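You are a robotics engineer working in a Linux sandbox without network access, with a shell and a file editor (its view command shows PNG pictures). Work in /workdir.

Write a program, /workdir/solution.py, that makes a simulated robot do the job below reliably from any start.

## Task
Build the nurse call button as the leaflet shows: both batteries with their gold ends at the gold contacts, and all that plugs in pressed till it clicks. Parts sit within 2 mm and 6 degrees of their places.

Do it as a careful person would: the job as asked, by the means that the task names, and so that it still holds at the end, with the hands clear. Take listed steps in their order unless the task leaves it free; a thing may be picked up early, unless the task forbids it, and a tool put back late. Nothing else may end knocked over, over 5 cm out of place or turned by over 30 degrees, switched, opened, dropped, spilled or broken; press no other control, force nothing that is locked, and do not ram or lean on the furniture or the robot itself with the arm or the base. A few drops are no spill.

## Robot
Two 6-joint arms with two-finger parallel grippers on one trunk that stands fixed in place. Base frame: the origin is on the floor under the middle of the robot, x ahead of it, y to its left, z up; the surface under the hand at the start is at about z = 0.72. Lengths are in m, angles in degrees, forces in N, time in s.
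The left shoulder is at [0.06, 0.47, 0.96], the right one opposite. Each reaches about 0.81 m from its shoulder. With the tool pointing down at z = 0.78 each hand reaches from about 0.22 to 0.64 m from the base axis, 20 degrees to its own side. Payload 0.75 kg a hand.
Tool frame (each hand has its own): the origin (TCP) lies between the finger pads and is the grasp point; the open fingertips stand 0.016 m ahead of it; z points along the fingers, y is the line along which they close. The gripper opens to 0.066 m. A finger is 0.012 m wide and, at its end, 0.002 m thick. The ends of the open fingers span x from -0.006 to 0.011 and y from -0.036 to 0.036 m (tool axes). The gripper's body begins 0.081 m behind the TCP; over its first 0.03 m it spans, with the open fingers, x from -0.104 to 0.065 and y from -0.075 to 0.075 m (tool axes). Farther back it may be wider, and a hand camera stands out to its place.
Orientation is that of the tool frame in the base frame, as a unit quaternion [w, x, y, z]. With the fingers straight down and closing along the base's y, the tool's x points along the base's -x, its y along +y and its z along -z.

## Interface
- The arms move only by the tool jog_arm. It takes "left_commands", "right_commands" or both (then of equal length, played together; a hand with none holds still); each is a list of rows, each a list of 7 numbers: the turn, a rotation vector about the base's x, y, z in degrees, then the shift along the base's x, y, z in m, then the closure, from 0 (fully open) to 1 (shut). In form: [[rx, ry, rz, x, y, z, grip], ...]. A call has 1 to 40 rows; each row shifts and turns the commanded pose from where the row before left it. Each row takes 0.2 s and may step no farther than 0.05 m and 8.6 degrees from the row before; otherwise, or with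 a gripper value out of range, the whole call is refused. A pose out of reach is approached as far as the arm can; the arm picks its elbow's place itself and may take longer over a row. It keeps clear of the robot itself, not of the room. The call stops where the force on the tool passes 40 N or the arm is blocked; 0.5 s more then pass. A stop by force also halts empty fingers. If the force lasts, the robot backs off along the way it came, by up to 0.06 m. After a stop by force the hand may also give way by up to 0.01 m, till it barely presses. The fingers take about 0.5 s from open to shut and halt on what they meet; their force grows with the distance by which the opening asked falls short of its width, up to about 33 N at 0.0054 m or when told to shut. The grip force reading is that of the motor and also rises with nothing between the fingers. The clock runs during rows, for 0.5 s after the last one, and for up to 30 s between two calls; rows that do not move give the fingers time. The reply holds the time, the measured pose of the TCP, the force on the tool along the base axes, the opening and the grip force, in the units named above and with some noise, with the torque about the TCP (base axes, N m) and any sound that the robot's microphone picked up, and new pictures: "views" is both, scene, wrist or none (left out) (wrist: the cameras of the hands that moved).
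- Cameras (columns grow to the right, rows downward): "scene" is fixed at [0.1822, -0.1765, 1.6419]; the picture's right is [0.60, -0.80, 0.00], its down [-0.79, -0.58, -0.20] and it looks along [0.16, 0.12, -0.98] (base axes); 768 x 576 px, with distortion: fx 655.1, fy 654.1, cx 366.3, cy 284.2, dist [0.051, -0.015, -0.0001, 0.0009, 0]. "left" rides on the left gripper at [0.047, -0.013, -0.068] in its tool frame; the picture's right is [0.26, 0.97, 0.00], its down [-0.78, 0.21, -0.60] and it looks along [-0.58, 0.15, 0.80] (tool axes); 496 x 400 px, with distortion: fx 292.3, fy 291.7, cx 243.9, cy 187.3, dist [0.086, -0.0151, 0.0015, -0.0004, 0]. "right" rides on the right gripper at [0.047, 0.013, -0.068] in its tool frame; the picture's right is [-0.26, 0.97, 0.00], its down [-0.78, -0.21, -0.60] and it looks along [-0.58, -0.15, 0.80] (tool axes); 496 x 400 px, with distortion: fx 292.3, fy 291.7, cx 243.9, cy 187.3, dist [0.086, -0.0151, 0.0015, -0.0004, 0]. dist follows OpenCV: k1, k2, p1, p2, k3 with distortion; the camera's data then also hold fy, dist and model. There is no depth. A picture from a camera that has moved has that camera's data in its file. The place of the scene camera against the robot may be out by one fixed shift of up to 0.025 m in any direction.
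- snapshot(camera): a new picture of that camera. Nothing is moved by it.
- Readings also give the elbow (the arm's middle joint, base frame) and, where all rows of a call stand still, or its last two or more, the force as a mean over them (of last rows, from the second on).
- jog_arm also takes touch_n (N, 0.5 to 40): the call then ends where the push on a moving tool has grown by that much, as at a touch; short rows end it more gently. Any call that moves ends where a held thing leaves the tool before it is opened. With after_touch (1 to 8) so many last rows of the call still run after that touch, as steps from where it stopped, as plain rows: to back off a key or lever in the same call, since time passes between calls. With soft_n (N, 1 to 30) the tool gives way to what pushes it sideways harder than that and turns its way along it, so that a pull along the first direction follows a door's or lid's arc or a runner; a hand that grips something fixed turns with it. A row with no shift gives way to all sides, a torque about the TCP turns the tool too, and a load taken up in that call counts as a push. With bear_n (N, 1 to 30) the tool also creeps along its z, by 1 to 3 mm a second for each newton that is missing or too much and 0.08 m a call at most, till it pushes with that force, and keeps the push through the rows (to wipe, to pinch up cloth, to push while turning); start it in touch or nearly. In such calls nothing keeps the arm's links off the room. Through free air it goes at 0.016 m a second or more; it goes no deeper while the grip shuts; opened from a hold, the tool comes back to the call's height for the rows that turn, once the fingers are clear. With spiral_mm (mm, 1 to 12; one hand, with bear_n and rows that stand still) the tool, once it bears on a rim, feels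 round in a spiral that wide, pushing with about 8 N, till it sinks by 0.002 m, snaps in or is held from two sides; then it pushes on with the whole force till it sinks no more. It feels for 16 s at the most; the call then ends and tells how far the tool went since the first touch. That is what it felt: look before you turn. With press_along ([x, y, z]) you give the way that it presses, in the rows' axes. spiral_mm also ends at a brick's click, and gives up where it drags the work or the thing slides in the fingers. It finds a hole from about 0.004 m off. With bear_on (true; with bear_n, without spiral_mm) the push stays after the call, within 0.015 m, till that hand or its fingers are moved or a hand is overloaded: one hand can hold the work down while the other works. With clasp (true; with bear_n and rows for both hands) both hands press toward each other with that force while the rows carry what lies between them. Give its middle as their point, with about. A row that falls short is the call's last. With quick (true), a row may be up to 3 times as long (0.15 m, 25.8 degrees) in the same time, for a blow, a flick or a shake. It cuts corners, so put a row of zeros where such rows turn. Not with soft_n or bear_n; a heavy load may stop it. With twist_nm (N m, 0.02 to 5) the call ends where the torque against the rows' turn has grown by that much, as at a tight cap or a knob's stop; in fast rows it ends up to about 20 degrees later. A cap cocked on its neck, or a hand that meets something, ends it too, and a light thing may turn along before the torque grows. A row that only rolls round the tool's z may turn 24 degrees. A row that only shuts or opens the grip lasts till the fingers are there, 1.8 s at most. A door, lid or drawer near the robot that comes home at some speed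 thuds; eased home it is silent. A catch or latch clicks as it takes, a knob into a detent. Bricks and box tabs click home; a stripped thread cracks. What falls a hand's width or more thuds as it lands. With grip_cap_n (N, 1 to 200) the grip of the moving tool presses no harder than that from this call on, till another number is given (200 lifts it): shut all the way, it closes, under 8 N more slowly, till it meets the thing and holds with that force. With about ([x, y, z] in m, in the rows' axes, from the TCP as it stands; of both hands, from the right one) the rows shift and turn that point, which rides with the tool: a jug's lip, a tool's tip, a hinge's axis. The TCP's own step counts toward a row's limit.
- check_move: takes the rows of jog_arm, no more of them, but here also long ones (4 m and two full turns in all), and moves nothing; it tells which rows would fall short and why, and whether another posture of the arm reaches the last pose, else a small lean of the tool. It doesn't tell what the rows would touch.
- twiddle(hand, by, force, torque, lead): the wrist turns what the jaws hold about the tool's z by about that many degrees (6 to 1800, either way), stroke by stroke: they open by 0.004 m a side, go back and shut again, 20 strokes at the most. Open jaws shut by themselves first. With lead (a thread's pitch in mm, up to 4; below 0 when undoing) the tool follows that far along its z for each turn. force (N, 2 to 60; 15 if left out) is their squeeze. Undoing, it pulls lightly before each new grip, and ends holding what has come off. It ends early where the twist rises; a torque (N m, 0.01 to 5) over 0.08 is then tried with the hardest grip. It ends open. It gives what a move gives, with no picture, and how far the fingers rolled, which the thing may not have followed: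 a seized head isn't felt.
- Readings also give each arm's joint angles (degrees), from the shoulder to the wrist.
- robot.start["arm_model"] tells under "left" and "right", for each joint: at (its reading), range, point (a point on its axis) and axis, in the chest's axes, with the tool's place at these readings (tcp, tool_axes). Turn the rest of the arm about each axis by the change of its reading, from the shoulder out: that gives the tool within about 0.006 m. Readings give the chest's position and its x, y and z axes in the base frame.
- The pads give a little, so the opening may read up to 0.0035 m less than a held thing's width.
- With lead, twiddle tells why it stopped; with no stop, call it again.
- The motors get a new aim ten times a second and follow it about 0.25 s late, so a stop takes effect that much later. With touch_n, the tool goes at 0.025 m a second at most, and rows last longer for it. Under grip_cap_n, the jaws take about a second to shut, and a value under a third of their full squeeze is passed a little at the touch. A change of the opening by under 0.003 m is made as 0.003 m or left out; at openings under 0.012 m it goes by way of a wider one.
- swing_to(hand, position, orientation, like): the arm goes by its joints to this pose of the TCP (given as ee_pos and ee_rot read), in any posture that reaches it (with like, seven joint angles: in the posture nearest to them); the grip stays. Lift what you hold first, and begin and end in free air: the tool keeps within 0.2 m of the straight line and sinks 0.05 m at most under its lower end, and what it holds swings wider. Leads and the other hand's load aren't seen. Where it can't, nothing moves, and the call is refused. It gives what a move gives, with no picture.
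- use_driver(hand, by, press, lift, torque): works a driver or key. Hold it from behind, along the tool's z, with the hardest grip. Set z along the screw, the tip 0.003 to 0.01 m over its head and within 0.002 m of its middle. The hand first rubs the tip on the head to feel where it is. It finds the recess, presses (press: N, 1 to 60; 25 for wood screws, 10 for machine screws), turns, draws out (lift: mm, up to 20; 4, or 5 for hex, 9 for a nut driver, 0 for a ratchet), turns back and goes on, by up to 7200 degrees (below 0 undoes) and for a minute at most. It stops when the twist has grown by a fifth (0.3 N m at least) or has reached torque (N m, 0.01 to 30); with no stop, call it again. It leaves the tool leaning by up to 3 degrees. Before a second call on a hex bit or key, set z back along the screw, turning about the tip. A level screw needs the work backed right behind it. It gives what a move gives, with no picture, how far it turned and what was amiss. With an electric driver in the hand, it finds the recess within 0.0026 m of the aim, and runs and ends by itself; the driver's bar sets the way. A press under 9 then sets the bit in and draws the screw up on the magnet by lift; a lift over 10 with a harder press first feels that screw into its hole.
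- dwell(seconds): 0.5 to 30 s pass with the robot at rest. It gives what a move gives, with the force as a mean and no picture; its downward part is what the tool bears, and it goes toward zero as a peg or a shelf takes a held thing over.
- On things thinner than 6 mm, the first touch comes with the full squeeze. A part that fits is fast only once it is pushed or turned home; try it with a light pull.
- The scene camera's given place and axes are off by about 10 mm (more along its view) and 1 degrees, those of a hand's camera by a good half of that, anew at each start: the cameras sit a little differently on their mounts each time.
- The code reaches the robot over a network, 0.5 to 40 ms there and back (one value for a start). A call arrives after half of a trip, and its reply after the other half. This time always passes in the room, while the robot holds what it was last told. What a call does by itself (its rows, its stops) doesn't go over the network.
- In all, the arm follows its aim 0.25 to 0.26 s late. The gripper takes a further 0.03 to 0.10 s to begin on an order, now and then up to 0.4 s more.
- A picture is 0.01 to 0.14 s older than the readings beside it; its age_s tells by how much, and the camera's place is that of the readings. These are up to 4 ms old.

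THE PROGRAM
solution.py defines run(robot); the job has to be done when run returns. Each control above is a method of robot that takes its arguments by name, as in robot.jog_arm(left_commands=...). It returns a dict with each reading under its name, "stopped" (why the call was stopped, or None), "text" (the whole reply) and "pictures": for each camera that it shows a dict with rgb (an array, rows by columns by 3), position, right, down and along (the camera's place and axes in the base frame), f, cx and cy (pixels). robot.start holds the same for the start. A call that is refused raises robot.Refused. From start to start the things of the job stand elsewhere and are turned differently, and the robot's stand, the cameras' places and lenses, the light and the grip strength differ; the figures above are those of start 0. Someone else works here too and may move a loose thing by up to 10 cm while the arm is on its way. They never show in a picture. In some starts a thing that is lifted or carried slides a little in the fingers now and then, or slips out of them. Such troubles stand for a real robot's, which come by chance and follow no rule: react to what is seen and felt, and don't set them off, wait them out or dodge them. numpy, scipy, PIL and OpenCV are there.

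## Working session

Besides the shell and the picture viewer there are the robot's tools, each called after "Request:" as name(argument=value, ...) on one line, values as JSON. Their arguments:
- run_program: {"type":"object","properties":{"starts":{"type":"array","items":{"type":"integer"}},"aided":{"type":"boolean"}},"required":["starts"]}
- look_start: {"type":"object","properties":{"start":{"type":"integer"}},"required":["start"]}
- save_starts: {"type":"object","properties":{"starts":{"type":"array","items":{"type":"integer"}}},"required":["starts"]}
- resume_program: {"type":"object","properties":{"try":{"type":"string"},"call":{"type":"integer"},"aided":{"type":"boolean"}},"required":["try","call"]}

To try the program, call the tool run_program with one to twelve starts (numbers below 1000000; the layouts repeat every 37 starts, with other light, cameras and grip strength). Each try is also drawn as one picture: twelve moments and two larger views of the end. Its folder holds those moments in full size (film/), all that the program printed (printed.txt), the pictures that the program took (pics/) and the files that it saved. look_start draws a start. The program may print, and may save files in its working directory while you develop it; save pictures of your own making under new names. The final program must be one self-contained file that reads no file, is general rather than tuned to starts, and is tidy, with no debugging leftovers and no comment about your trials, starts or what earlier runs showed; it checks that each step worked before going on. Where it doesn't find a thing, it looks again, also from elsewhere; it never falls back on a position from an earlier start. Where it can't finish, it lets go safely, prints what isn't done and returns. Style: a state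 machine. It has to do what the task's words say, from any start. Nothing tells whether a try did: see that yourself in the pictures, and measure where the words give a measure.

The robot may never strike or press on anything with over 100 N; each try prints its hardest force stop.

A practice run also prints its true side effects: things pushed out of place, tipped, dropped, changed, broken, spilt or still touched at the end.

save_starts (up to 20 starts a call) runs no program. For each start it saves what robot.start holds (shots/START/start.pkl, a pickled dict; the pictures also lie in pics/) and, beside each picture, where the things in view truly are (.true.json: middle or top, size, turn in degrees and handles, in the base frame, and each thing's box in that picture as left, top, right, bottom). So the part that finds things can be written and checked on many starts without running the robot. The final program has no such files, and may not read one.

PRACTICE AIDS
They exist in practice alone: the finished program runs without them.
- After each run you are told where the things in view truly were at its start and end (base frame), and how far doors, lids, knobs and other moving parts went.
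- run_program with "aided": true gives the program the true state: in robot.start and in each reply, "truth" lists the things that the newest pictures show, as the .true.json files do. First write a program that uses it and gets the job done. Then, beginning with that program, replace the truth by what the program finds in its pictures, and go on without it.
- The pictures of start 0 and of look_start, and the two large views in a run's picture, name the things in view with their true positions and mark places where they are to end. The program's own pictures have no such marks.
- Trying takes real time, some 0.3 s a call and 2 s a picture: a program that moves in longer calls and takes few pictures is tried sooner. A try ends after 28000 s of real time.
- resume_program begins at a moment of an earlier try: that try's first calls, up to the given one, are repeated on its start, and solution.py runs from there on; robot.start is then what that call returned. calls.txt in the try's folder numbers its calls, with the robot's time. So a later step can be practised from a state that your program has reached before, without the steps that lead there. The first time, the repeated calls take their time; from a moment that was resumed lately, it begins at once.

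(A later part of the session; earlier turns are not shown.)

```bash
cd /workdir && cat src/j_plan.py; cat devlog.py | head -80
```

```text
# ---------------------------------------------------------------- choosing poses and ways

BODY_POINTS, BODY_CORNERS = skin(HAND_BODY, 14 * MM), np.insert(skin(HAND_BODY[:3], 1), 3, 1, 1)
BOUND_POINTS, BOUND_CORNERS = skin(HAND_BOUNDS, 20 * MM), skin(HAND_BOUNDS, 1)
LOOK_TURNS = np.array([pose(turn=rot_z(yaw * DEG) @ rot_y(pitch * DEG) @ rot_x(roll * DEG) @ DOWN)
                       for yaw in range(0, 360, 15) for pitch in range(-50, 51, 10) for roll in range(-24, 25, 12)])
HEADROOM = 0.038


@functools.lru_cache(maxsize=64)
def hand_points(opening_mm):
    """Points on the hand, and the room that each needs beyond itself."""
    fingers = finger_solids(opening_mm * MM)
    points = np.vstack([skin(fingers[::2], 3 * MM), skin(fingers[1::2], 10 * MM), BODY_POINTS])
    return points, 0.4 * MM + 0.05 * norm((points - FINGERTIP) * (1, 0.5, 1))


def on_platform(points, berth):
    return ((points[..., 0] < PLATFORM_FRONT + berth) & (points[..., 2] < PLATFORM_TOP + berth)).any(-1)


def barred(arm, q):
    """Whether these joint readings would bring the hand too near the robot's own platform."""
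    return on_platform(apply(arm_pose(arm.shoulder, q + sag(q)), BOUND_POINTS), arm.berth)


def lean(tools):
    return np.pi - tilt(tools)


def strain(arm, tools):
    """What it costs the arm to hold these tool poses; infinite where it can't."""
    costs, fine = np.full(tools.shape[:-2], np.inf), lean(tools) < 60 * DEG
    fine[fine] = (tools[fine][:, 2] @ BODY_CORNERS.T).min(1) > TABLE_HEIGHT + 0.012
    tools = tools[fine]
    q = arm.solve(tools)
    room = np.minimum(q - JOINT_LOW, JOINT_HIGH - q) / DEG
    cost = (np.clip(1 - room / (10, 6, 10, 50, 15, 15), 0, 1) ** 2 * (1, 4, 2, 2, 1, 1)).sum(1)
    slant = np.arccos(np.clip(-tools[:, 2, :3] @ arm.belief.value[arm.mount][:3, 2], -1, 1))
    cost += (lean(tools) / (35 * DEG)) ** 2 + (np.maximum(slant - 40 * DEG, 0) / (15 * DEG)) ** 2
    cost += (np.maximum(60 * DEG - q[:, 2], 0) / (14 * DEG)) ** 2 + 0.3 * (q[:, 5] / np.pi) ** 2
    corners = BOUND_CORNERS @ tools[:, :3, :3].swapaxes(1, 2) + tools[:, None, :3, 3]
    costs[fine] = np.where((room > 0).all(1) & ~on_platform(corners, -15 * MM), cost, np.inf)
    return costs


def clearance(bodies, tool, opening, lifts=(0, 0.008, 0.02, 0.04)):
    """The room to spare for the hand at this pose and on its way down to it."""
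    points, margin = hand_points(round(opening / MM))
    points = apply(tool, points)
    return (distances(bodies, np.vstack([points + UP * lift for lift in lifts])) - np.tile(margin, len(lifts))).min()


def cheapest(costs, extra, most, limit=np.inf):
    """The index with the least cost plus `extra(index)`, which is dear to reckon, and that sum."""
    best, least = None, limit
    for index in np.argsort(costs)[:most]:
        if costs[index] >= least:
            break
        total = costs[index] + extra(index)
        if total < least:
            best, least = index, total
    return best, least if best is not None else np.inf


def best_pose(arm, tools, opening, bodies, costs=0, most=24):
    """Which of these tool poses suits the arm best and leaves the hand room, and its cost."""
    def crowding(index):
        room = -np.inf if barred(arm, arm.solve(tools[index])) else clearance(bodies, tools[index], opening) / MM
        return np.inf if room < -2.5 else 3 * max(1 - room / 5, 0) ** 2 + 8 * max(-room, 0)

    costs = strain(arm, tools) + costs
    fine = np.flatnonzero(costs < np.inf)
    if len(fine):
        points = hand_points(round(opening / MM))[0]
        tips = points[(points[:, 2] > 11 * MM)][::4] @ tools[fine, :3, :3].swapaxes(1, 2) + tools[fine, None, :3, 3]
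        costs[fine[distances(bodies, tips.reshape(-1, 3), MM).reshape(len(fine), -1).min(1) < -0.3 * MM]] = np.inf
    return cheapest(costs, crowding, most)


def gaping(grip, slack):
    return min(grip.width + 2 * slack, WIDEST)


def widest(scene, part, grip, tool, slacks):
    """The opening with the first of these slacks (mm) round the part that leaves the hand at this pose room."""
    openings = [gaping(grip, slack * MM) for slack in slacks]
    rooms = [clearance(scene.obstacles(part), tool, opening) for opening in openings]
    return next(opening for opening, room in zip(openings, rooms) if room >= min(MM, max(rooms) - 0.3 * MM))


def aslant(part, tools):
    """What it costs to push a part home with these tool poses."""
    return (lean(tools) / (17 * DEG)) ** 2 * part.clicks


def free_spots(scene, part):
    """Places on the work board, well apart, where the part can be set down clear of everything else."""
    ground = Ground(scene, part)
    free = (np.abs(ground.height) < MM) & (FIELD_GRID[..., 1] < 0.06)
    room = cv2.distanceTransform(free.astype(np.uint8), cv2.DIST_L2, 5) * CELL - 0.8 * part.radius
    grid = apply(ground.frame, FIELD_GRID)
    score = np.where(room > 8 * MM, np.minimum(room, 0.03) - 0.05 * norm(grid - scene.seat(part)[:3, 3]), -np.inf)
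    spots = []
    while score.max() > -np.inf and len(spots) < 14:
        spots.append(grid.reshape(-1, 3)[score.argmax()])
        score[norm(grid - spots[-1]) < 0.055] = -np.inf
    return spots


def rests(scene, part):
    """Poses in which the part may be set down, upright or on its way there, and what each costs."""
    angles = [angle for angle in (0, 90, 180) if angle * DEG < 45 * DEG + tilt(scene.pose(part)) * part.topples]
    ways = [pose(-R @ part.centre - UP * ((part.points - part.centre) @ R[2]).min(), R)
            for _, choices in tilted_turns(angles, part.alike) for R in choices]
    places = np.array([pose(spot) @ way for spot in free_spots(scene, part) for way in ways]).reshape(-1, 4, 4)
    return places, 2.0 * (tilt(places) > DEG)


def leeway(rot, fees, shift=0):
    """Small moves of the tool, with what each costs: none, turns about its fingertips by these angles either way,
    and a shift along its x either way."""
    fees = {0: 0} | fees | {-angle: fee for angle, fee in fees.items()}
    moves = [(pose(FINGERTIP, rot(angle * DEG)) @ pose(-FINGERTIP), fee) for angle, fee in fees.items()]
    moves += [(pose((x, 0, 0)), 1.5) for x in (-shift, shift) if shift]
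    return [np.array(column) for column in zip(*moves)]


class Reach:
    """What it costs each hold, an arm with a grip, to have a part at each of some places. Whether the hand has room
    there is dear to reckon: it counts as `untried` till it is checked."""

    def __init__(self, part, bodies, holds, places, slack, play=leeway(rot_x, {}), fee=None, untried=0):
        self.part, self.bodies, self.holds, self.places, self.slack = part, bodies, holds, places, slack
        self.play, self.fee, self.choice = play, fee or (lambda tools: 0), {}
        self.cost = np.zeros((len(holds), len(places))) + untried
        for row, (arm, grip) in zip(self.cost, holds):
            tools, fees = self.options(grip, places)
            row += (strain(arm, tools) + fees).min((1, 2))

    def options(self, grip, places):
        tools = places[:, None, None] @ ((self.part.alike @ grip.tool)[:, None] @ self.play[0])
        return tools, self.play[1] + self.fee(tools) + np.zeros(tools.shape[:3])

    def check(self, hold, place):
        """Puts the true cost in; returns whether that was there already."""
        if (hold, place) in self.choice:
            return True
        arm, grip = self.holds[hold]
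        tools, fees = self.options(grip, self.places[[place]])
        index, self.cost[hold, place] = best_pose(arm, tools.reshape(-1, 4, 4), gaping(grip, self.slack), self.bodies, fees.ravel(), 12)
        spin, play = divmod(index or 0, len(self.play[0]))
        self.choice[hold, place] = self.part.alike[spin], self.play[0][play]
        return False


class Plan:
    """The cheapest way to bring a part to its place. A hand takes it as it lies, or has it already as `held`; as
    often as need be it is set down at a rest and taken anew, for a `detour` each time. Going straight to the place
    costs `doubt`, and `luck` shuffles the choice after a setback."""

    def __init__(self, scene, part, luck, detour, doubt, held=None):
        self.holds = holds = [(arm, grip) for arm in scene.rig.arms for grip in part.grips] + ([held] if held else [])
        reach = functools.partial(Reach, part, scene.obstacles(part), holds)
        self.fees, self.detour, self.doubt = [grip.cost for _, grip in holds] + luck(len(holds)), detour, doubt
        rolls = {angle: (angle / 3.8) ** 2 for angle in part.rolls if not part.clicked}
        spins = luck((len(part.alike), 1))
        self.first = reach(scene.pose(part)[None], 3.5 * MM, leeway(rot_x, rolls, 3 * MM), lambda tools: spins)
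        if held:
            self.first.cost[:], self.first.cost[-1], self.first.choice[len(holds) - 1, 0] = np.inf, -self.fees[-1], None
        tips = [rot(sign * angle * DEG) for angle in (4, 8) for sign in (-1, 1) for rot in (rot_x, rot_y)] * (len(rolls) * part.topples > 0)
        seats = scene.seat(part) @ np.array([pose(turn=R) for R in [np.eye(3)] + tips])
        self.last = reach(seats, 3 * MM, fee=lambda tools: aslant(part, tools))
        self.tipped = (tilt(inv(scene.seat(part)) @ seats) / (3 * DEG)) ** 2
        self.cost, self.steps = self.search(0)
        if self.cost > detour + 3 and not part.clicked:
            places, self.resting = rests(scene, part)
            drops = {12: 1, 24: 3.5} if part.topples and tilt(scene.pose(part)) > 10 * DEG else {}
            if len(places):
                self.leave = reach(pose(3 * MM * UP) @ places, 1.5 * MM, leeway(rot_y, drops), untried=0.5)
                self.take = reach(places, 3.5 * MM, untried=1)
                self.take.cost[len(holds) - bool(held):] = np.inf
                self.cost, self.steps = min((self.cost, self.steps), self.search(3), key=lambda plan: plan[0])

    def search(self, relays):
        """The cost and steps of the best way with so many rests at most, checked step by step till all hold."""
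        for _ in range(1500):
            ends, onward = [self.last.cost + self.tipped], []
            for _ in range(relays):
                onward.append(self.take.cost + (self.fees + ends[-1].min(1))[:, None])
                ends.append(self.leave.cost + onward[-1].min(0) + self.resting + self.detour)
            totals = self.first.cost[:, 0] + self.fees + [end.min(1) for end in ends]
            totals[0] += self.doubt
            count, hold = np.unravel_index(totals.argmin(), totals.shape)
            if totals[count, hold] == np.inf:
                break
            steps = [(self.first, hold, 0)]
            for k in range(count, 0, -1):
                rest = ends[k][hold].argmin()
                steps.append((self.leave, hold, rest))
                hold = onward[k - 1][:, rest].argmin()
                steps.append((self.take, hold, rest))
            steps.append((self.last, hold, ends[0][hold].argmin()))
            if all([table.check(hold, place) for table, hold, place in steps]):
                return totals.min(), steps
        return np.inf, None

    def step(self, index):
        """A step's arm and grip, the pose that the part has there, and how the tool is turned from the grip."""
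        table, hold, place = self.steps[index]
        spin, play = table.choice[hold, place]
        return *self.holds[hold], table.places[place] @ spin, play


def let_down(scene, arm, part, opening):
    """Where the held part comes to be if the upright hand puts it on a free spot, however it holds the part."""
    hold = scene.belief.value[part]
    upright = pose(UP * max(apply(hold, part.points)[:, 2].max(), FINGERTIP[2] + 2 * MM), DOWN)
    tools = np.array([pose(spot) @ spin @ upright for spot in free_spots(scene, part) for spin in turns(12)]).reshape(-1, 4, 4)
    index, _ = best_pose(arm, tools, opening, scene.obstacles(part), most=200)
    if index is None:
        raise Trouble(f"there is no place to set the {part.name} down")
    return tools[index] @ hold


def vantage(scene, arms, spot, distance, direction=UP):
    """An arm and a pose for its tool from which its camera sees the spot, from about that distance and direction."""
    bodies, floor, options, costs = scene.obstacles(), scene.pose(scene.mat)[2, 3], [], []
    for arm in arms:
        mount = scene.belief.value[arm.mount]
        for aim, stretch in itertools.product((-0.25, 0), (1, 1.2, 1.5)):
            ray = mount[:3, :3] @ unit(np.array([0, aim, 1]))
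            tools = LOOK_TURNS.copy()
            tools[:, :3, 3] = spot - tools[:, :3, :3] @ (mount[:3, 3] + ray * distance * stretch)
            askew = norm(tools[:, :3, :3] @ ray + unit(direction)) / 0.3
            cost = 0.4 * strain(arm, tools) + askew ** 2 + 4 * (stretch - 1) + 0.5 * norm(arm.solve(tools) - arm.joints)
            costs.append(np.where(tools[:, 2, 3] > floor + HEADROOM + 0.016, cost, np.inf))
            options += [(arm, tool) for tool in tools]

    def hindrance(index):
        arm, tool = options[index]
        eye, points = apply(tool, scene.belief.value[arm.mount][:3, 3]), apply(tool, hand_points(round(WIDEST / MM))[0])
        if barred(arm, arm.solve(tool)) or points[:, 2].min() < floor + HEADROOM or distances(bodies, points).min() < 0.016:
            return np.inf
        return 6 * (cast(bodies, eye, unit(spot - eye)[None])[0][0] < norm(spot - eye) - 0.025)

    index, _ = cheapest(np.concatenate(costs), hindrance, 1500)
    if index is None:
        raise Trouble("no hand can look there")
    return options[index]


def parking(arm):
    return pose(arm.shoulder + (0.2, 0, -0.01), DOWN)


def between(a, b):
    """Joint readings from a to b that keep the wrist on a straight line and turn the hand evenly."""
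    ends = [pose(apply(arm_pose(0, q), -HAND * UP) + HAND * UP) for q in (a, b)]
    count = int(max(norm(gap(*ends)) / 0.025, *np.abs(b - a) / (np.array([3.5, 3.5, 3.5, 6, 6, 7]) * DEG))) + 2
    path, straight = np.linspace(a, b, count), arm_joints(0, np.linspace(*ends, count))
    path[:, 4] = np.clip(path[:, 4] + (path - straight)[:, 1:3].sum(1), JOINT_LOW[4] - JOINT_SPARE[4], JOINT_HIGH[4] + JOINT_SPARE[4])
    path[:, :3] = straight[:, :3]
    return path


def route(scene, arm, goal):
    """Joint readings that take the tool to `goal`: up, across at a height that clears everything, and down."""
    here, floor = arm.tool(), scene.pose(scene.mat)[2, 3]
    points = hand_points(round(arm.opening / MM))[0][::2]
    if arm.held:
        points = np.vstack([points, apply(scene.belief.value[arm.held], arm.held.points)])
    bodies = scene.obstacles(arm.held, *[part for part in scene.parts if part.seated and part.host is arm.held])
    lows = [apply(T, points)[:, 2].min() for T in (here, goal)]
    for height in max(floor + HEADROOM + 4 * MM, min(lows)) + np.array([0, 0.015, 0.03, 0.05, 0.08, 0.12, 0.16, 0.2]):
        ends = [raised(T, max(height - low, 0)) for T, low in zip((here, goal), lows)]
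        across = between(*[arm.reach(T) for T in ends])
        swept = np.vstack([apply(arm.tool(q), points) for q in across])
        room = min(0.012, *(distances(bodies, apply(T, points)).min() - MM for T in ends))
        if (swept[:, 2].min() > floor + HEADROOM - 2 * MM and distances(bodies, swept).min() > max(room, 4 * MM)
                and not any(barred(arm, q) for q in across[1:-1])):
            down = [arm.reach(nudge(ends[1], gap(goal, ends[1]) * k / 4)) for k in range(5) if lows[1] < height]
            return arm.line(ends[0], 0.015) + list(across) + down
    raise Trouble(f"there is no free way for the {arm.side} arm")


def go(scene, arm, goal):
    if not arm.anchored:
        clear = max(scene.pose(scene.mat)[2, 3] + 0.09 - arm.tool()[2, 3], 0)
        arm.rise(clear)
        arm.anchor(raised(arm.tool(), 0.01))
    arm.follow(route(scene, arm, goal))


def park(scene, arm):
    if norm(gap(parking(arm), arm.tool())[:3]) > 0.04:
        go(scene, arm, parking(arm))


def travel(scene, arm, goal):
    """Takes one arm's tool to `goal`, with the other arm out of the way."""
    for other in scene.rig.arms:
        if other is not arm:
            park(scene, other)
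    go(scene, arm, goal)


# ======== development only
import pickle,time,traceback,copy
np.set_printoptions(precision=1,suppress=True,linewidth=200)
LOG=open('log.txt','w'); SHOTS=[]; IDS=[]; STATE={'calls':0,'clock':0,'truth':{},'t0':time.time(),'setbacks':[]}
NAMES={'circuit board':'circuit board','round buzzer':'buzzer','signal lamp':'lamp','radio module':'radio','push switch':'switch','battery cell':'battery','call unit cover':'cover','lamp lens':'lens','round call key':'key','call unit back':'back','call button leaflet':'leaflet'}
def log(*a): builtins.print("%4.0f"%STATE["clock"],*a,file=LOG,flush=True)
import builtins
def print(*a):
    log('PRINT',*a)
    if not a[0].startswith('Setback'): builtins.print(*a)
    else: STATE['setbacks'].append(a[0])
def g6(A,B):
    g=gap(A,B); return f'{g[:3]/MM} {g[3:]/DEG}'
_call=Rig.call
def call(self,control,**k):
    r=_call(self,control,**k); STATE['calls']+=1; STATE['clock']=r.get('clock',STATE['clock']); STATE['reply']=r
    if r.get('stopped') or r.get('heard') or 'out of reach' in r.get('text',''): log('   #%d'%STATE['calls'],r.get('stopped'),r.get('heard'),[l[:200] for l in r['text'].split('\n') if 'out of reach' in l])
    T=r.get('truth') or []
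    for n in {t['name'] for t in T}: STATE['truth'][NAMES.get(n,n)]=[{k:v for k,v in t.items() if k!='box'} for t in T if t['name']==n]
    return r
Rig.call=call
def vs_truth(sc,part,T=None):
    tr=STATE['truth']; T=sc.pose(part) if T is None else T; c=apply(inv(sc.pose(sc.back)),apply(T,part.centre)); M=inv(sc.pose(sc.back))@T
    s='U%s tilt %.0f yaw %.0f'%(c/MM,tilt(M)/DEG,np.arctan2(M[1,0],M[0,0])/DEG)
    if part.name in tr and 'back' in tr:
        b=tr['back'][0]; U=pose((*b['centre'][:2],.729),rot_z(b['yaw']*DEG)); t=min(tr[part.name],key=lambda t:norm(apply(inv(U),t['centre'])-c))
        s+=' | err %s tilt %s yaw %.0f'%((c-apply(inv(U),t['centre']))/MM,t['tilt'],(t['yaw']-b['yaw']+180)%360-180)
    return s
def snap(sc): return dict(poses={i:sc.pose(t) for i,t in enumerate(sc.things) if t.known},seated=[i for i,t in enumerate(sc.things) if t.seated])
_view=Scene.view
def view(self,arm,picture=None):
    v=_view(self,arm,picture); v.n=len(SHOTS); SHOTS.append(dict(call=STATE['calls'] if picture is None else 0,side=arm.side,gap=arm.gap,joints=arm.joints,camera=v.camera,tool=arm.tool(),fits=[],purple=arm.purple,truth=dict(STATE['truth']),**snap(self))); return v
Scene.view=view
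_cal=Scene.calibrate
def cal(self,view):
    g=_cal(self,view); log('   fingers',view.arm.side,g); return g
Scene.calibrate=cal
_track=Scene.track
def track(self,view,thing,*a,**k):
    T=self.pose(thing); f=_track(self,view,thing,*a,**k); s=SHOTS[view.n]
    s.update(camera=view.camera,tool=view.arm.tool(),**snap(self)); s['fits'].append((self.things.index(thing),f.good,f.support))
    if f.expected: log('   v%d %s'%(view.n,thing.name),'ok' if f.good else 'BAD','%d/%d s%.1f'%(f.found,f.expected,f.surprise),g6(f.frame,T))
    return f
Scene.track=track
_identify=identify
def identify(scene,part,views,spot):
    t=time.process_time(); g=_identify(scene,part,views,spot)
    IDS.append(dict(part=scene.things.index(part),views=[(v.n,v.local) for v in views],spot=spot,truth=dict(STATE['truth']),merit=g and g.merit,pose=g and g.pose,**snap(scene)))
    log('    id%d'%(len(IDS)-1),part.name,[v.n for v in views],'none' if g is None else 'merit %.2f odd %.2f sure %d %s'%(g.merit,g.oddness,g.sure,vs_truth(scene,part,g.pose)),'%.1fs'%(time.process_time()-t)); return g
_settle=Arm.settle
def settle(self,T,*a,**k):
    e0=apply(T,FINGERTIP)-apply(self.tool(),FINGERTIP); c=STATE['calls']; m=_settle(self,T,*a,**k); log('   settle',e0/MM,'->',m/MM,gap(T,self.tool())[3:]/DEG,STATE['calls']-c); return m
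Arm.settle=settle
_press=Arm.press
def press(self,T,forces,done):
    it=iter(forces)
    def d(h):
        log('     push',next(it,None),g6(self.tool()@pose(FINGERTIP),T@pose(FINGERTIP)),'F',np.array(STATE['reply'][self.side+'_force']),'gap %.1f'%(self.gap/MM)); return h and done(h)
    h=_press(self,T,forces,d); d([]); return h
Arm.press=press
def story(pl):
    if not pl.steps: return '--'
    o=[]
    for k in range(len(pl.steps)):
        tb,h,p=pl.steps[k]
        if tb.choice[h,p] is None: o.append('held'); continue
        arm,g,T,play=pl.step(k); a=norm(rotvec(play))/DEG
        o.append((arm.side[0]+'w%.0f:'%(g.width/MM) if k%2==0 else '>')+'%d'%round(lean(T@g.tool@play)/DEG)+('~%d'%round(a) if a>1 else '')+('t%d'%round(tilt(T)/DEG) if k%2 and tilt(T)>2*DEG else '')+' '*(k%2))
    return ''.join(o)+'cost %.1f'%pl.cost
_plan=Plan.__init__
def plan_(self,*a):
    t=time.process_time(); _plan(self,*a); log('   plan',story(self),'%.1fs'%(time.process_time()-t))
Plan.__init__=plan_
def wrap(name):
    f=getattr(Job,name)
    def g(self):
        p=self.part; log('==' if name in('next_part','finish') else '-',name,p and p.name,self.arm.side,'#%d'%STATE['calls'],'cpu %.0f'%time.process_time(),vs_truth(self.scene,p) if p and p.known and name in('decide','deliver') else '',np.array(self.offset())/(MM,MM,DEG,DEG) if name=='decide' else '',g6(self.scene.belief.value[p]@self.grip.tool@pose(FINGERTIP),pose(FINGERTIP)) if p and p.holder else ''); return f(self)
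    setattr(Job,name,g)
```

```bash
cd /workdir && cat tl.py | head -30; for r in 029_start25 029_start32; do echo == $r; awk '/^ *[0-9]+ - approach lamp/ && !f {f=1} f&&n<48 {print; n++}' runs/$r/log.txt | grep -v "work board\| back ok" | cut -c1-170; done
```

```text
import pickle,sys,numpy as np
run=sys.argv[1]; S,I=pickle.load(open(f'runs/{run}/shots.pkl','rb'))
for name in sys.argv[2:]:
    last=None; print(name,end=': ')
    for n,s in enumerate(S):
        t=s['truth'].get(name); b=s['truth'].get('back')
        if not t or not b: continue
        b=b[0]; a=np.radians(b['yaw']); R=np.array([[np.cos(a),np.sin(a),0],[-np.sin(a),np.cos(a),0],[0,0,1]])
        v=[(*(R@(np.array(x['centre'])-(*b['centre'][:2],.729))*1000).round().astype(int).tolist(),'t%d'%x['tilt'],'y%d'%((x['yaw']-b['yaw']+180)%360-180)) for x in t]
        if v!=last: print(f"v{n}#{s['call']}",*[' '.join(map(str,x)) for x in v],end=' | ')
        last=v
    print()
== 029_start25
 318 - approach lamp left #120 cpu 122   [-0.5  0.4  0. ] [ 0.  -0.7  0.1]
 322    v32 circuit board ok 126/149 s1.2 [ 0.2 -0.   0.3] [-0.2 -0.2  0.2]
 322    v32 lamp ok 32/34 s0.8 [-0.1  0.1 -0. ] [-0.5  0.1 -0.1]
 322 - insert lamp left #122 cpu 123   [-0.3  0.4  0. ] [ 0.4 -1.1  0.2]
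 324    v33 circuit board ok 126/137 s1.1 [ 0.2 -0.1  0. ] [-0.  -0.2  0.1]
 324    v33 lamp ok 27/34 s0.7 [-0.2  0.2  0.5] [-0.5 -0.1 -0.1]
 329    settle [ 0.7 -0.3 -4.3] -> [ 0.  -0.2  0.4] [ 0.6  0.4 -0.3] 6
 330      push 4 [ 0.4 -0.8  1.8] [-0.8 -0.5  0.3] F [-0.3 -0.3  3.4] gap 12.1
 332      push 8 [-0.2 -0.2  1.6] [-0.   0.1  0.1] F [-0.7  0.6  4.9] gap 12.1
 333      push 12 [-0.2 -0.1  1.5] [-0.   0.1  0.1] F [ 5.8 -5.2  8.8] gap 12.1
 334      push 16 [-0.2  0.1  1.1] [-0.2  0.3  0.2] F [ 6.7 -7.7 12. ] gap 12.1
 336      push 19 [-1.5  2.6 -3.4] [0.3 0.6 0.2] F [ 10.6 -11.2  13.5] gap 11.9
 338      push None [-1.4  2.3 -3.6] [-0.1  0.7  0.4] F [-1.6  3.   1.4] gap 11.9
 338    v34 circuit board ok 107/122 s1.1 [-0.3 -0.4 -0. ] [-0.1 -0.  -0.3]
 338    v34 lamp ok 22/34 s5.2 [ 1.5 -2.4  1.5] [-0.1 -0.  -0. ]
 343 - check lamp left #140 cpu 123   
 344    v35 circuit board ok 209/226 s1.3 [ 0.1 -0.3  0. ] [-0.  -0.   0.2]
 344    v35 lamp ok 44/58 s1.3 [ 0.  -0.2  1.9] [-2.5  0.1 -0. ]
 344 - inspect lamp left #142 cpu 124   
 350    v36 circuit board ok 179/243 s0.6 [-0.1  0.  -0.1] [0.  0.1 0. ]
 350    v36 lamp ok 29/45 s1.8 [0.4 0.3 1. ] [-2.7 -3.9 -0. ]
 352    v37 circuit board ok 198/225 s0.7 [-0.1  0.1  0. ] [0.  0.1 0.1]
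 352    v37 lamp ok 30/45 s2.0 [-0.8  0.3  0.8] [-2.5  3.2 -0. ]
 358    v38 circuit board ok 182/201 s1.4 [-0.  -0.3  0.1] [ 0.1 -0.1  0.1]
 358    v38 lamp ok 58/67 s1.2 [-0.2 -0.  -1.5] [-2.6 -0.7 -0. ]
 358 - decide lamp left #148 cpu 125 U[-64.2  -0.2  22.5] tilt 2 yaw -0 | err [-0.6 -0.2 -0.5] tilt 5 yaw -137 [ 0.4  3.6  2.7 -0. ] 
 358 - press lamp left #148 cpu 125   
 363    v39 circuit board ok 233/234 s1.4 [ 0.1  0.2 -0.1] [-0.2  0.3  0.1]
 364    settle [  1.3  -2.6 -11.4] -> [0.1 0.1 1.4] [-0.1  0.4 -0.1] 1
 365      push 5 [ 1.8 -2.   7. ] [-0.6 -0.9  0.2] F [-4.8  5.2  8.3] gap 7.1
 366      push 10 [-3.8  2.2  4.4] [0.5 1.1 0.2] F [-6.6  6.1  7.1] gap 7.5
 368      push 15 [-0.8 -0.1  1.5] [-0.6  0.3  0.3] F [  9.2 -10.5  10.8] gap 8.3
== 029_start32
 277 - approach lamp left #125 cpu 107   [-0.6  0.3 -0.1] [0.2 1.  0.1]
 280    v32 circuit board ok 197/243 s1.2 [-0.2 -0.1 -0.1] [ 0.2  0.  -0.1]
 280    v32 lamp ok 23/40 s1.6 [ 0.2 -0.1 -1.7] [ 0.1 -0.   0.1]
 280 - insert lamp left #127 cpu 107   [-1.2  0.3  1.5] [0.3 1.  0.1]
 282    v33 circuit board ok 174/261 s1.9 [-0.  -0.3  0.2] [ 0.1  0.1 -0.2]
 282    v33 lamp ok 28/42 s0.8 [-0.2  0.   0.6] [ 0.  -0.1  0. ]
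 290    settle [-0.9 -5.4 -1.5] -> [ 3.6 -2.2  4.9] [-0.1 -0.1  0.2] 8
 290 PRINT Setback: the lamp cannot be lined up with its place.
 290 - recover lamp left #137 cpu 108   [-1.1  0.4  0.9] [0.4 1.1 0.1]
 291 - deliver lamp left #138 cpu 108 U[-67.   -5.4  34.5] tilt 1 yaw -120 | err [ 1.  -0.4 -1.5] tilt 2 yaw -131  [-1.1  0.4  0.9] [0.4 1.1 0.1]
 291    v34 circuit board ok 220/271 s1.5 [-0.2 -0.3  0.1] [-0.  0.  0.]
 291    v34 lamp ok 24/42 s0.7 [ 0.1 -0.  -0.7] [0.1 0.1 0. ]
 291    plan held>26 cost 4.5 0.1s
 291 - approach lamp left #139 cpu 108   [-1.3  0.4  1.5] [0.4 0.9 0.1]
 293    v35 circuit board ok 204/257 s0.7 [-0.1 -0.1  0. ] [ 0.1  0.  -0.1]
 293    v35 lamp ok 27/42 s0.6 [-0.   0.  -0.5] [0.  0.2 0. ]
 293 - insert lamp left #141 cpu 108   [-1.5  0.4  1.9] [0.3 0.7 0. ]
 295    v36 circuit board ok 225/288 s1.5 [-0.1 -0.2  0.1] [-0.  -0.  -0.1]
 295    v36 lamp ok 31/42 s1.9 [-0.1 -0.1  1.5] [-0.1 -0.6  0.2]
 303    settle [ 3.4 -1.6 -0.7] -> [ 2.5 -1.2  3. ] [0.3 0.3 0.2] 8
 303 PRINT Setback: the lamp cannot be lined up with its place.
 303 - recover lamp left #151 cpu 109   [-1.   0.5  0.6] [ 0.5  1.3 -0.1]
 304 - deliver lamp left #152 cpu 109 U[-69.   -5.6  34.6] tilt 1 yaw -120 | err [ 1.  -0.6 -1.4] tilt 2 yaw -131  [-1.   0.5  0.6] [ 0.5  1.3 -0.1]
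 304    v37 circuit board ok 223/278 s1.4 [-0.2 -0.2  0.2] [-0.1 -0.  -0. ]
 304    v37 lamp ok 26/44 s0.6 [ 0.1  0.1 -0.2] [0.1 0.2 0. ]
 304    plan held>25 cost 4.8 0.1s
 304 - approach lamp left #153 cpu 109   [-1.   0.4  0.8] [ 0.5  1.1 -0.1]
 306    v38 circuit board ok 190/245 s1.1 [-0.   0.1 -0.1] [ 0.2  0.  -0. ]
 306    v38 lamp ok 25/44 s0.5 [ 0.   0.  -0.3] [0.1 0.2 0. ]
 306 - insert lamp left #155 cpu 110   [-1.1  0.4  1.1] [ 0.5  0.8 -0.1]
 308    v39 circuit board ok 197/276 s1.0 [ 0.1 -0.1  0. ] [ 0.1 -0.  -0.1]
 308    v39 lamp ok 35/44 s0.9 [-0.1  0.1  0.9] [0.  0.1 0. ]
```

```bash
cd /workdir && export OMP_NUM_THREADS=1 OPENBLAS_NUM_THREADS=1 && cat t35.py t36.py | cut -c1-260; python t35.py >/dev/null; python t36.py lamp | cut -c1-200 | tail -60
```

```text
from dev import *
import re
rows=[]
for f in sorted(glob.glob('runs/0[12]*/log.txt')):
    run=f.split('/')[1]
    if run<(sys.argv[1] if len(sys.argv)>1 else '015') or not os.path.exists(f'runs/{run}/shots.pkl'): continue
    S,I=pickle.load(open(f'runs/{run}/shots.pkl','rb')); cur=None; v=0; st=None
    for l in open(f):
        m=re.match(r'\s*\d+ (-|==) (\w+) (circuit board|\w+) (\w+) #',l)
        if m: st,part=m[2],m[3]; cur=None
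        m=re.match(r'\s*\d+\s+v(\d+) ',l)
        if m: v=int(m[1])
        if re.match(r'\s*\d+\s+push',l):
            if cur is None: cur=dict(run=run,st=st,part=part,s=S[v],h=[],snap=False); rows.append(cur)
            cur['h'].append([float(x) for x in re.findall(r'-?\d+\.\d*',l)])
        if 'snap' in l[:30] and cur: cur['snap']=True
pickle.dump(rows,open('t35.pkl','wb'))
from collections import defaultdict
D=defaultdict(list)
for r in rows:
    if r['st'] not in('insert','press') or r['part']=='circuit board' or len(r['h'])<3: continue
    q=r['s']['joints']; h=np.array(r['h']); rad=np.array([np.cos(q[0]),np.sin(q[0])]); tan=np.array([-rad[1],rad[0]])
    z=r['s']['tool'][:3,2]; lr=np.degrees(np.arcsin(z[:2]@rad)); lt=np.degrees(np.arcsin(z[:2]@tan))
    key=(r['st'],'far' if q[2]<55*DEG else 'mid' if q[2]<75*DEG else 'near','tan' if abs(lt)>12 else '')
    D[key].append((h[0,:2]@rad,h[1,:2]@rad,h[-2,:2]@rad,h[0,:2]@tan*np.sign(lt),h[-2,:2]@tan*np.sign(lt),r['snap']))
for k in sorted(D): a=np.array(D[k]); print(k,len(a),'rad0,rad1,radEnd,tan0,tanEnd,snap',a.mean(0),a.std(0)[:5])
P=defaultdict(list)
for r in rows:
    if r['st'] in('insert','press'): P[r['st'],r['part']].append(r['snap'])
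print({k:f'{sum(v)}/{len(v)}' for k,v in sorted(P.items())})
from dev import *
rows=pickle.load(open('t35.pkl','rb'))
for r in rows:
    if r['part'] in sys.argv[1:] and r['st'] in('insert','press'):
        q=r['s']['joints']; h=np.array(r['h']); rad=np.array([np.cos(q[0]),np.sin(q[0])]); tan=np.array([-rad[1],rad[0]]); z=r['s']['tool'][:3,2]
        t=r['s']['truth'].get(r['part'],[{}])[0]; b=r['s']['truth']['back'][0]
        print(r['run'][:3]+r['run'][9:],r['st'][:3],'*' if r['snap'] else ' ','e%d l%d/%d'%(q[2]/DEG,np.degrees(np.arcsin(z[:2]@rad)),np.degrees(np.arcsin(z[:2]@tan))),'z%d t%d'%(t['centre'][2]*1000-729,t['tilt']) if r['st']=='press' else '',
          'h',' '.join('%.1f'%x for x in h[:,2]),'| r',' '.join('%.0f'%x for x in h[:,:2]@rad),'| t',' '.join('%.0f'%x for x in h[:,:2]@tan),'| F%.0f'%h[:,8].max())
0167 ins * e53 l19/9  h -1.3 -3.6 -5.6 -7.8 -7.8 | r 1 2 2 2 2 | t -0 0 0 1 0 | F16
0291 ins * e43 l5/3  h 3.6 1.6 0.9 -2.0 -1.7 | r 0 0 -1 -1 -1 | t -0 -0 -0 -0 -0 | F14
02911 ins * e51 l15/-6  h 1.6 -1.1 -4.0 -8.0 -7.7 | r 0 1 0 1 0 | t 0 1 1 1 1 | F13
02912 ins * e46 l4/-5  h 1.2 -0.4 -2.1 -5.3 -5.3 | r -0 0 0 0 -1 | t 0 0 0 0 0 | F12
02915 ins   e59 l1/2  h 0.1 -0.1 -0.2 -0.4 0.1 | r -2 -2 -3 -3 -3 | t 1 0 0 0 0 | F16
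02915 ins   e60 l1/2  h -1.3 -1.5 -1.6 -1.7 -1.9 -1.7 | r -3 -0 -0 -0 -0 -1 | t 0 0 -0 -0 -0 -0 | F18
02915 ins   e59 l1/1  h -1.5 -3.0 -3.0 -3.1 -3.4 -3.4 | r -1 -2 -2 -2 -2 -2 | t 1 1 1 1 1 2 | F16
02915 ins * e60 l2/0  h 0.1 -1.0 -2.5 -3.4 -3.7 -5.4 | r 0 0 0 0 0 1 | t 2 1 1 1 1 1 | F17
02925 ins   e66 l7/-1  h 1.8 1.6 1.5 1.1 -3.4 -3.6 | r 1 0 -0 -0 -3 -3 | t -0 -0 -0 -0 1 1 | F14
02925 pre * e55 l0/0 z23 t5 h 7.0 4.4 1.5 -1.3 -1.2 | r 3 -4 -0 -1 -1 | t -0 -1 -1 -1 -1 | F15
02925 ins   e67 l8/-1  h 0.2 -0.5 -2.2 -5.2 -5.5 -5.2 | r 1 0 0 -1 -0 0 | t 0 0 1 1 1 1 | F20
02925 pre   e54 l0/0 z17 t11 h 1.1 0.3 0.4 0.3 0.2 0.2 0.0 -0.1 0.7 | r -0 2 2 2 2 2 2 2 2 | t -0 0 0 0 0 0 1 1 0 | F33
02925 pre   e54 l0/0 z17 t10 h 0.8 0.6 0.1 0.1 -0.1 -0.2 -0.1 -0.1 0.5 | r 1 -1 -1 -1 -1 -1 -1 -2 -1 | t -0 -0 -0 -0 0 0 0 0 -0 | F29
02925 pre   e53 l0/0 z17 t11 h 0.9 -1.6 -2.2 -2.4 -2.4 -2.7 -2.9 -3.0 | r 2 -1 1 1 0 0 -0 -0 | t 1 1 1 1 1 1 1 2 | F32
02925 ins   e68 l7/17  h 5.5 4.9 4.5 4.3 4.0 4.1 | r 2 3 3 3 3 3 | t -0 0 1 1 1 1 | F18
02925 ins   e69 l7/18  h 2.9 2.6 2.4 2.3 2.1 | r 1 2 2 2 2 | t 0 1 1 1 0 | F15
02925 ins   e70 l8/19  h 2.0 1.2 1.2 0.9 1.5 | r 1 2 2 3 2 | t -0 0 0 1 -0 | F16
02925 ins   e69 l9/-4  h -0.1 -2.3 -2.5 -2.7 -2.8 -2.7 | r 1 -2 -2 -1 -1 -2 | t 0 -0 -0 -0 0 1 | F17
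02925 ins   e67 l8/-4  h -0.0 -3.3 -3.6 -3.7 -3.7 -3.4 | r -1 -1 1 1 1 1 | t 1 1 1 2 2 2 | F18
02925 pre   e52 l0/0 z21 t10 h 1.7 -1.7 -2.3 -2.5 -2.6 -2.6 -2.7 -2.9 -1.5 | r 1 -1 -1 -1 -0 -1 -1 -1 -0 | t -0 -0 -0 -0 -0 -0 -0 -0 -1 | F30
02925 pre   e52 l0/0 z21 t11 h 3.1 1.5 1.1 0.8 0.7 0.4 0.3 0.2 1.0 | r 3 2 2 2 2 3 3 2 3 | t 0 0 0 0 0 -0 -0 -0 -0 | F31
02925 pre   e52 l0/0 z21 t10 h 2.0 1.0 0.9 0.8 0.7 0.6 0.2 0.2 2.3 | r 2 3 3 3 3 3 3 3 2 | t -1 0 0 0 0 0 0 0 -1 | F31
02925 pre   e53 l0/0 z21 t9 h 1.7 1.6 1.3 1.2 1.1 1.1 0.8 0.9 2.7 | r 1 0 1 1 1 1 1 1 2 | t -1 -0 -1 -1 -1 -1 -1 -1 -1 | F29
02925 ins   e65 l7/4  h -1.2 -6.0 -7.4 -7.3 | r -1 2 2 2 | t -0 1 1 1 | F9
02925 ins   e67 l8/4  h 0.6 -1.0 -1.3 -1.4 -1.3 | r 0 3 3 4 4 | t -0 -0 -0 -0 -0 | F13
02925 ins   e69 l10/7  h 1.5 0.3 -0.1 -0.3 -4.0 -4.0 | r 0 0 0 0 1 1 | t 0 0 0 0 1 1 | F14
02925 ins   e72 l11/9  h 1.2 -6.2 -9.0 -9.0 | r -1 -5 -2 -2 | t -0 -1 -1 -1 | F9
02925 ins   e74 l11/11  h 0.6 -4.2 -8.2 -8.2 | r 1 -1 0 -0 | t 1 0 -2 -2 | F5
02925 ins   e74 l12/10  h 0.7 -3.0 -8.7 -8.8 | r 1 -0 0 -0 | t -1 -3 -3 -3 | F5
02925 ins   e59 l4/0  h 2.3 1.8 1.5 1.3 1.5 | r 1 5 6 6 6 | t 1 -1 -1 -1 -1 | F14
02925 ins   e61 l5/0  h 1.9 1.4 1.2 1.1 1.7 | r 1 5 5 5 5 | t -0 -1 -1 -1 -2 | F14
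02925 ins   e63 l6/0  h 2.4 2.3 2.0 1.7 1.6 2.6 | r 1 1 3 3 4 4 | t 1 0 -0 -0 -0 -1 | F19
02925 ins   e62 l6/0  h 2.0 -0.3 -0.8 -0.9 -1.2 -0.9 | r 1 3 3 4 4 4 | t -0 -2 -2 -2 -2 -2 | F18
02925 ins   e65 l8/0  h 2.4 2.0 1.4 1.2 1.1 1.4 | r 1 1 1 2 3 3 | t -0 -1 -0 -1 -0 -0 | F19
02925 ins   e66 l8/0  h 1.4 0.8 0.2 -0.0 0.0 0.4 | r 0 2 3 4 5 5 | t 0 -1 -1 -1 -1 -1 | F21
02925 ins   e68 l6/4  h 1.4 1.2 0.9 0.8 1.0 | r 1 -1 -1 -1 -1 | t 0 -2 -2 -2 -2 | F19
02925 ins   e66 l5/3  h 2.4 1.0 1.0 1.0 1.2 | r 1 3 2 2 3 | t 0 -1 -1 -1 -1 | F16
02925 ins   e67 l6/3  h 3.4 2.9 2.7 2.6 2.8 | r 2 -3 -2 -2 -2 | t 0 -4 -4 -4 -5 | F19
02925 ins   e65 l5/2  h 3.5 3.5 3.3 3.2 3.4 | r 1 -2 -2 -2 -2 | t 0 -2 -1 -1 -2 | F16
02925 ins   e64 l4/1  h 3.8 3.7 3.5 3.3 3.7 | r 2 2 3 3 3 | t -1 -1 -1 -1 -1 | F16
02925 ins   e63 l4/0  h 3.9 3.9 3.9 3.9 4.3 | r 2 2 2 2 1 | t -0 -0 -0 -0 -1 | F18
02926 ins   e58 l8/6  h 1.8 1.0 -3.4 -3.7 -3.9 -3.9 | r 1 1 -2 -1 -0 -0 | t -0 -0 -1 -1 -1 -1 | F20
02926 ins   e36 l0/2  h 6.4 9.6 6.0 5.5 5.4 5.7 | r 1 -1 -1 -0 -0 1 | t 1 -0 1 1 1 1 | F16
02926 ins   e55 l10/-2  h 5.0 4.7 4.7 4.7 5.1 | r 1 2 2 2 1 | t -1 -1 -0 0 -1 | F20
02926 ins   e52 l9/-1  h 4.1 3.3 2.7 1.3 -0.6 -3.0 | r 1 -2 -1 0 0 -1 | t 1 -0 -0 -1 -2 -3 | F21
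02926 ins   e50 l9/-1  h 3.0 3.3 3.4 3.4 3.3 | r 1 4 4 4 2 | t -2 -2 -2 -2 -2 | F16
02926 ins   e56 l11/0  h 3.4 3.4 3.3 3.1 3.5 | r 1 2 2 2 0 | t -1 0 0 0 -1 | F16
02926 ins * e54 l11/0  h 3.4 2.8 1.1 0.3 -2.3 -1.8 | r 0 1 1 1 -0 -2 | t 0 1 1 1 0 -0 | F19
02929 ins   e44 l3/-7  h 1.3 0.1 0.1 -0.1 0.3 | r 1 2 2 3 3 | t 2 2 2 3 3 | F15
02929 ins * e43 l2/-7  h 1.0 -0.4 -1.4 -3.2 -6.1 -5.7 | r -0 -1 -1 -1 -1 -1 | t -0 -1 -1 -1 -1 -1 | F17
02932 ins   e51 l24/5  h -0.5 -2.7 -3.5 -5.0 -5.5 -5.3 | r -1 -1 -3 -4 -4 -4 | t -1 -1 -1 -2 -2 -2 | F14
02932 ins   e53 l24/5  h 1.7 1.8 1.5 0.0 -0.6 0.2 | r -0 -2 -3 -3 -3 -4 | t -0 -0 -1 -1 -1 -1 | F17
02932 ins   e46 l21/-9  h 3.4 3.5 3.4 -3.8 -4.7 -3.9 | r 0 1 1 -1 -0 -2 | t -1 -0 -0 1 1 1 | F21
02932 ins   e49 l23/-9  h 3.0 3.1 2.8 -1.0 -4.7 -3.7 | r 0 0 -0 -1 -2 -3 | t -0 -0 -1 -0 -0 1 | F18
02932 ins   e50 l23/-9  h 2.6 0.2 -3.0 -4.2 -4.2 -4.4 | r -0 -3 -3 -2 -2 -6 | t 0 0 1 1 1 1 | F20
02932 ins   e49 l22/-8  h 2.7 2.6 2.2 2.0 1.6 1.4 | r 0 -2 -2 -2 -2 -4 | t -1 -1 -1 -1 -1 -1 | F17
02932 ins   e45 l20/-8  h 1.1 -0.2 -1.4 -2.5 -3.4 -4.1 | r -2 -3 -3 -3 -3 -4 | t -2 -2 -2 -2 -3 -3 | F19
02932 ins * e44 l20/-8  h -2.4 -5.6 -7.5 -7.0 | r -1 -1 -1 -2 | t -0 1 1 1 | F9
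02933 ins * e68 l9/13  h -0.5 -2.2 -3.4 -5.1 -8.1 -8.1 | r -0 -1 -1 -1 -2 -1 | t -1 -2 -1 -2 -2 -2 | F18
0297 ins * e45 l15/-6  h 0.1 -1.0 -2.7 -6.0 -5.8 | r 1 1 2 1 1 | t -0 -0 -0 -0 0 | F13
```

```bash
cd /workdir && export OMP_NUM_THREADS=1 OPENBLAS_NUM_THREADS=1 && python t36.py buzzer | cut -c1-130 | tail -16; echo; python t36.py switch | cut -c1-130 | tail -14; echo; python t36.py radio | grep -v "^0297" | cut -c1-130 | tail -14;  python t35.py | tail -1
```

```text
01629 ins * e43 l5/3  h 1.1 -0.6 -2.6 -6.0 -5.8 | r 1 0 -0 -0 -0 | t 0 -0 0 -0 -0 | F12
01630 ins * e47 l11/-12  h 1.4 -0.1 -2.0 -5.4 -5.3 | r -0 -1 -1 -1 -1 | t 0 0 0 1 1 | F12
01632 ins * e45 l26/7  h 2.8 1.8 1.5 -1.4 -4.5 -4.1 | r 1 -1 -1 -1 -1 -1 | t 0 -0 -0 -0 -0 -0 | F12
01633 ins * e59 l0/0  h 0.9 -1.0 -1.8 -3.6 -6.0 -6.1 | r -0 0 -0 -1 -1 -1 | t -0 -0 -0 -0 0 0 | F15
0166 ins * e46 l6/2  h 0.5 -2.6 -3.5 -7.2 -5.9 | r -0 -1 -1 -1 -1 | t 1 -1 -1 -1 -1 | F10
0167 ins * e50 l22/11  h 3.6 1.7 -0.3 -1.7 -5.2 -4.7 | r 2 -1 -1 -1 -1 -1 | t 1 0 0 1 0 0 | F14
0291 ins * e59 l9/-2  h 0.1 -2.9 -2.9 -5.7 -4.8 | r 0 3 3 2 1 | t 1 0 0 0 -0 | F13
02911 ins * e54 l23/-8  h 2.0 1.6 -0.4 -4.0 -4.0 | r 0 -0 -0 -0 -0 | t -0 -1 -1 -1 -1 | F11
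02912 ins * e40 l7/-2  h -1.0 -0.9 -2.9 -6.0 -4.9 | r -0 -2 -2 -2 -3 | t 0 0 0 0 -0 | F10
02915 ins * e59 l4/3  h -0.0 -0.8 -2.7 -6.2 -6.0 | r -1 -0 -1 -1 -2 | t -1 -1 -1 -1 -1 | F12
02925 ins * e54 l5/2  h 0.1 -0.4 -1.1 -3.2 -6.5 -6.4 | r -1 -1 -1 -2 -1 -1 | t -0 -0 -0 -0 -0 -0 | F17
02926 ins * e60 l16/-11  h 1.1 0.1 -1.2 -3.3 -6.4 -6.4 | r 0 -1 -1 -1 -1 -1 | t -0 0 0 0 0 0 | F15
02929 ins * e44 l6/0  h 1.5 -1.4 -2.7 -6.1 -5.8 | r 0 0 0 -1 -1 | t 0 0 -0 -1 -1 | F13
02932 ins * e44 l25/6  h 1.0 0.4 -1.0 -2.0 -4.3 -3.8 | r 1 -1 -1 -1 -2 -2 | t -0 0 -0 -0 -0 -0 | F16
02933 ins * e61 l2/0  h 1.9 -0.4 -2.6 -6.2 -6.3 | r 3 1 1 1 1 | t -0 -0 -0 -0 -0 | F12
0297 ins * e54 l24/-10  h 2.0 1.0 -1.7 -4.7 -4.5 | r 1 -1 -1 -1 -1 | t 1 0 0 0 1 | F12

01620 ins * e60 l-6/-5  h 2.0 0.9 -0.7 -4.4 -4.2 | r 1 1 1 0 0 | t -0 -0 -0 -0 -0 | F11
01630 ins * e46 l5/8  h 1.9 1.0 -3.6 -3.7 | r 1 -0 -0 0 | t -0 -1 -1 -1 | F9
01633 ins * e57 l-6/-6  h 2.4 2.0 1.3 -0.3 -3.4 -3.4 | r 2 2 2 2 1 1 | t -0 -0 -0 -0 0 0 | F16
0166 ins * e41 l9/-11  h 1.3 1.2 -0.9 -4.6 -2.4 | r 1 0 1 1 1 | t -0 0 0 1 1 | F13
02911 ins * e50 l15/21  h 1.0 -0.1 -4.9 -4.9 | r 1 1 0 0 | t -2 -1 -1 -1 | F10
02912 ins * e49 l4/6  h 1.8 1.0 -1.2 -4.6 -4.3 | r 0 -1 -1 -1 -2 | t 0 0 0 0 0 | F13
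02915 ins * e48 l4/-9  h 1.8 1.5 0.1 -3.7 -3.5 | r 0 0 0 -0 0 | t -0 -0 -0 -0 -0 | F12
02926 ins * e51 l16/-21  h 2.8 2.1 -0.5 -3.4 -3.2 | r 1 2 1 1 1 | t -0 -0 -1 -1 -1 | F17
02929 ins * e46 l11/-16  h -0.3 -1.5 -3.3 -6.8 -6.1 | r -0 0 1 1 -0 | t 0 0 0 0 1 | F14
02933 ins * e56 l-6/-6  h 2.8 1.7 -0.1 -4.0 -4.1 | r 1 -0 -1 -1 -1 | t -0 -0 -0 -0 0 | F13

01632 ins   e38 l19/17  h 3.8 3.5 3.5 3.5 3.4 | r 2 1 1 1 1 | t -1 -1 -1 -2 -2 | F16
01632 ins * e48 l21/18  h 3.4 1.8 -0.6 -3.8 -3.7 | r 0 0 -0 -0 -0 | t 1 1 1 1 1 | F13
01633 ins   e80 l5/8  h 2.8 2.7 2.6 2.4 2.5 | r 3 1 1 0 0 | t -0 -1 -1 -1 -1 | F18
01633 ins   e79 l4/7  h 2.5 2.6 2.5 2.5 2.5 | r 3 2 2 1 1 | t -1 -1 -1 -1 -1 | F15
01633 ins * e79 l4/6  h 2.3 1.8 0.4 -2.9 -2.9 | r 1 0 -0 -0 -0 | t -0 0 0 0 1 | F12
0166 ins * e50 l17/-20  h 1.5 0.6 -0.8 -5.0 -4.8 | r 1 1 1 -0 -1 | t -1 1 1 1 1 | F11
0167 ins   e41 l29/19  h 4.0 4.1 4.0 4.0 4.1 | r 3 3 3 4 4 | t -0 -0 0 0 -0 | F16
0167 ins   e40 l29/20  h 3.1 3.1 2.9 2.8 3.2 | r 1 2 2 3 5 | t -0 0 0 0 -0 | F21
02911 ins * e61 l16/-19  h 1.3 0.6 -1.8 -4.9 -4.3 | r 1 3 2 2 1 | t 0 1 0 0 1 | F15
02912 ins * e44 l-2/-2  h 2.4 -2.2 -2.0 | r 1 1 1 | t 0 1 1 | F8
02915 ins * e48 l8/-1  h 2.2 2.1 1.6 1.2 -0.2 -2.8 | r 0 -1 -1 -1 -2 -1 | t 0 1 1 1 1 1 | F15
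02926 ins * e46 l16/-19  h 1.9 0.3 -1.3 -5.6 -5.1 | r 1 0 0 0 -1 | t 0 -0 -0 1 1 | F12
02929 ins * e50 l17/-21  h 2.2 0.9 -1.0 -2.5 -6.2 -6.0 | r 0 -1 -1 -1 -1 -1 | t -1 0 0 0 0 0 | F15
02933 ins * e74 l0/0  h 3.3 2.5 0.9 -2.3 -2.3 | r 1 1 1 0 -0 | t -0 -0 -0 -0 -0 | F14
{('insert', 'battery'): '20/21', ('insert', 'buzzer'): '22/22', ('insert', 'circuit board'): '0/38', ('insert', 'cover'): '8/16', ('insert', 'key'): '10/13', ('insert', 'lamp'): '19/63', ('insert', 'lens'): '7/21', ('insert', 'radio'): '12/35', ('insert', 'switch'): '10/10', ('press', 'cover'): '2/2', ('press', 'lamp'): '1/12', ('press', 'lens'): '3/17', ('press', 'radio'): '0/4'}
```

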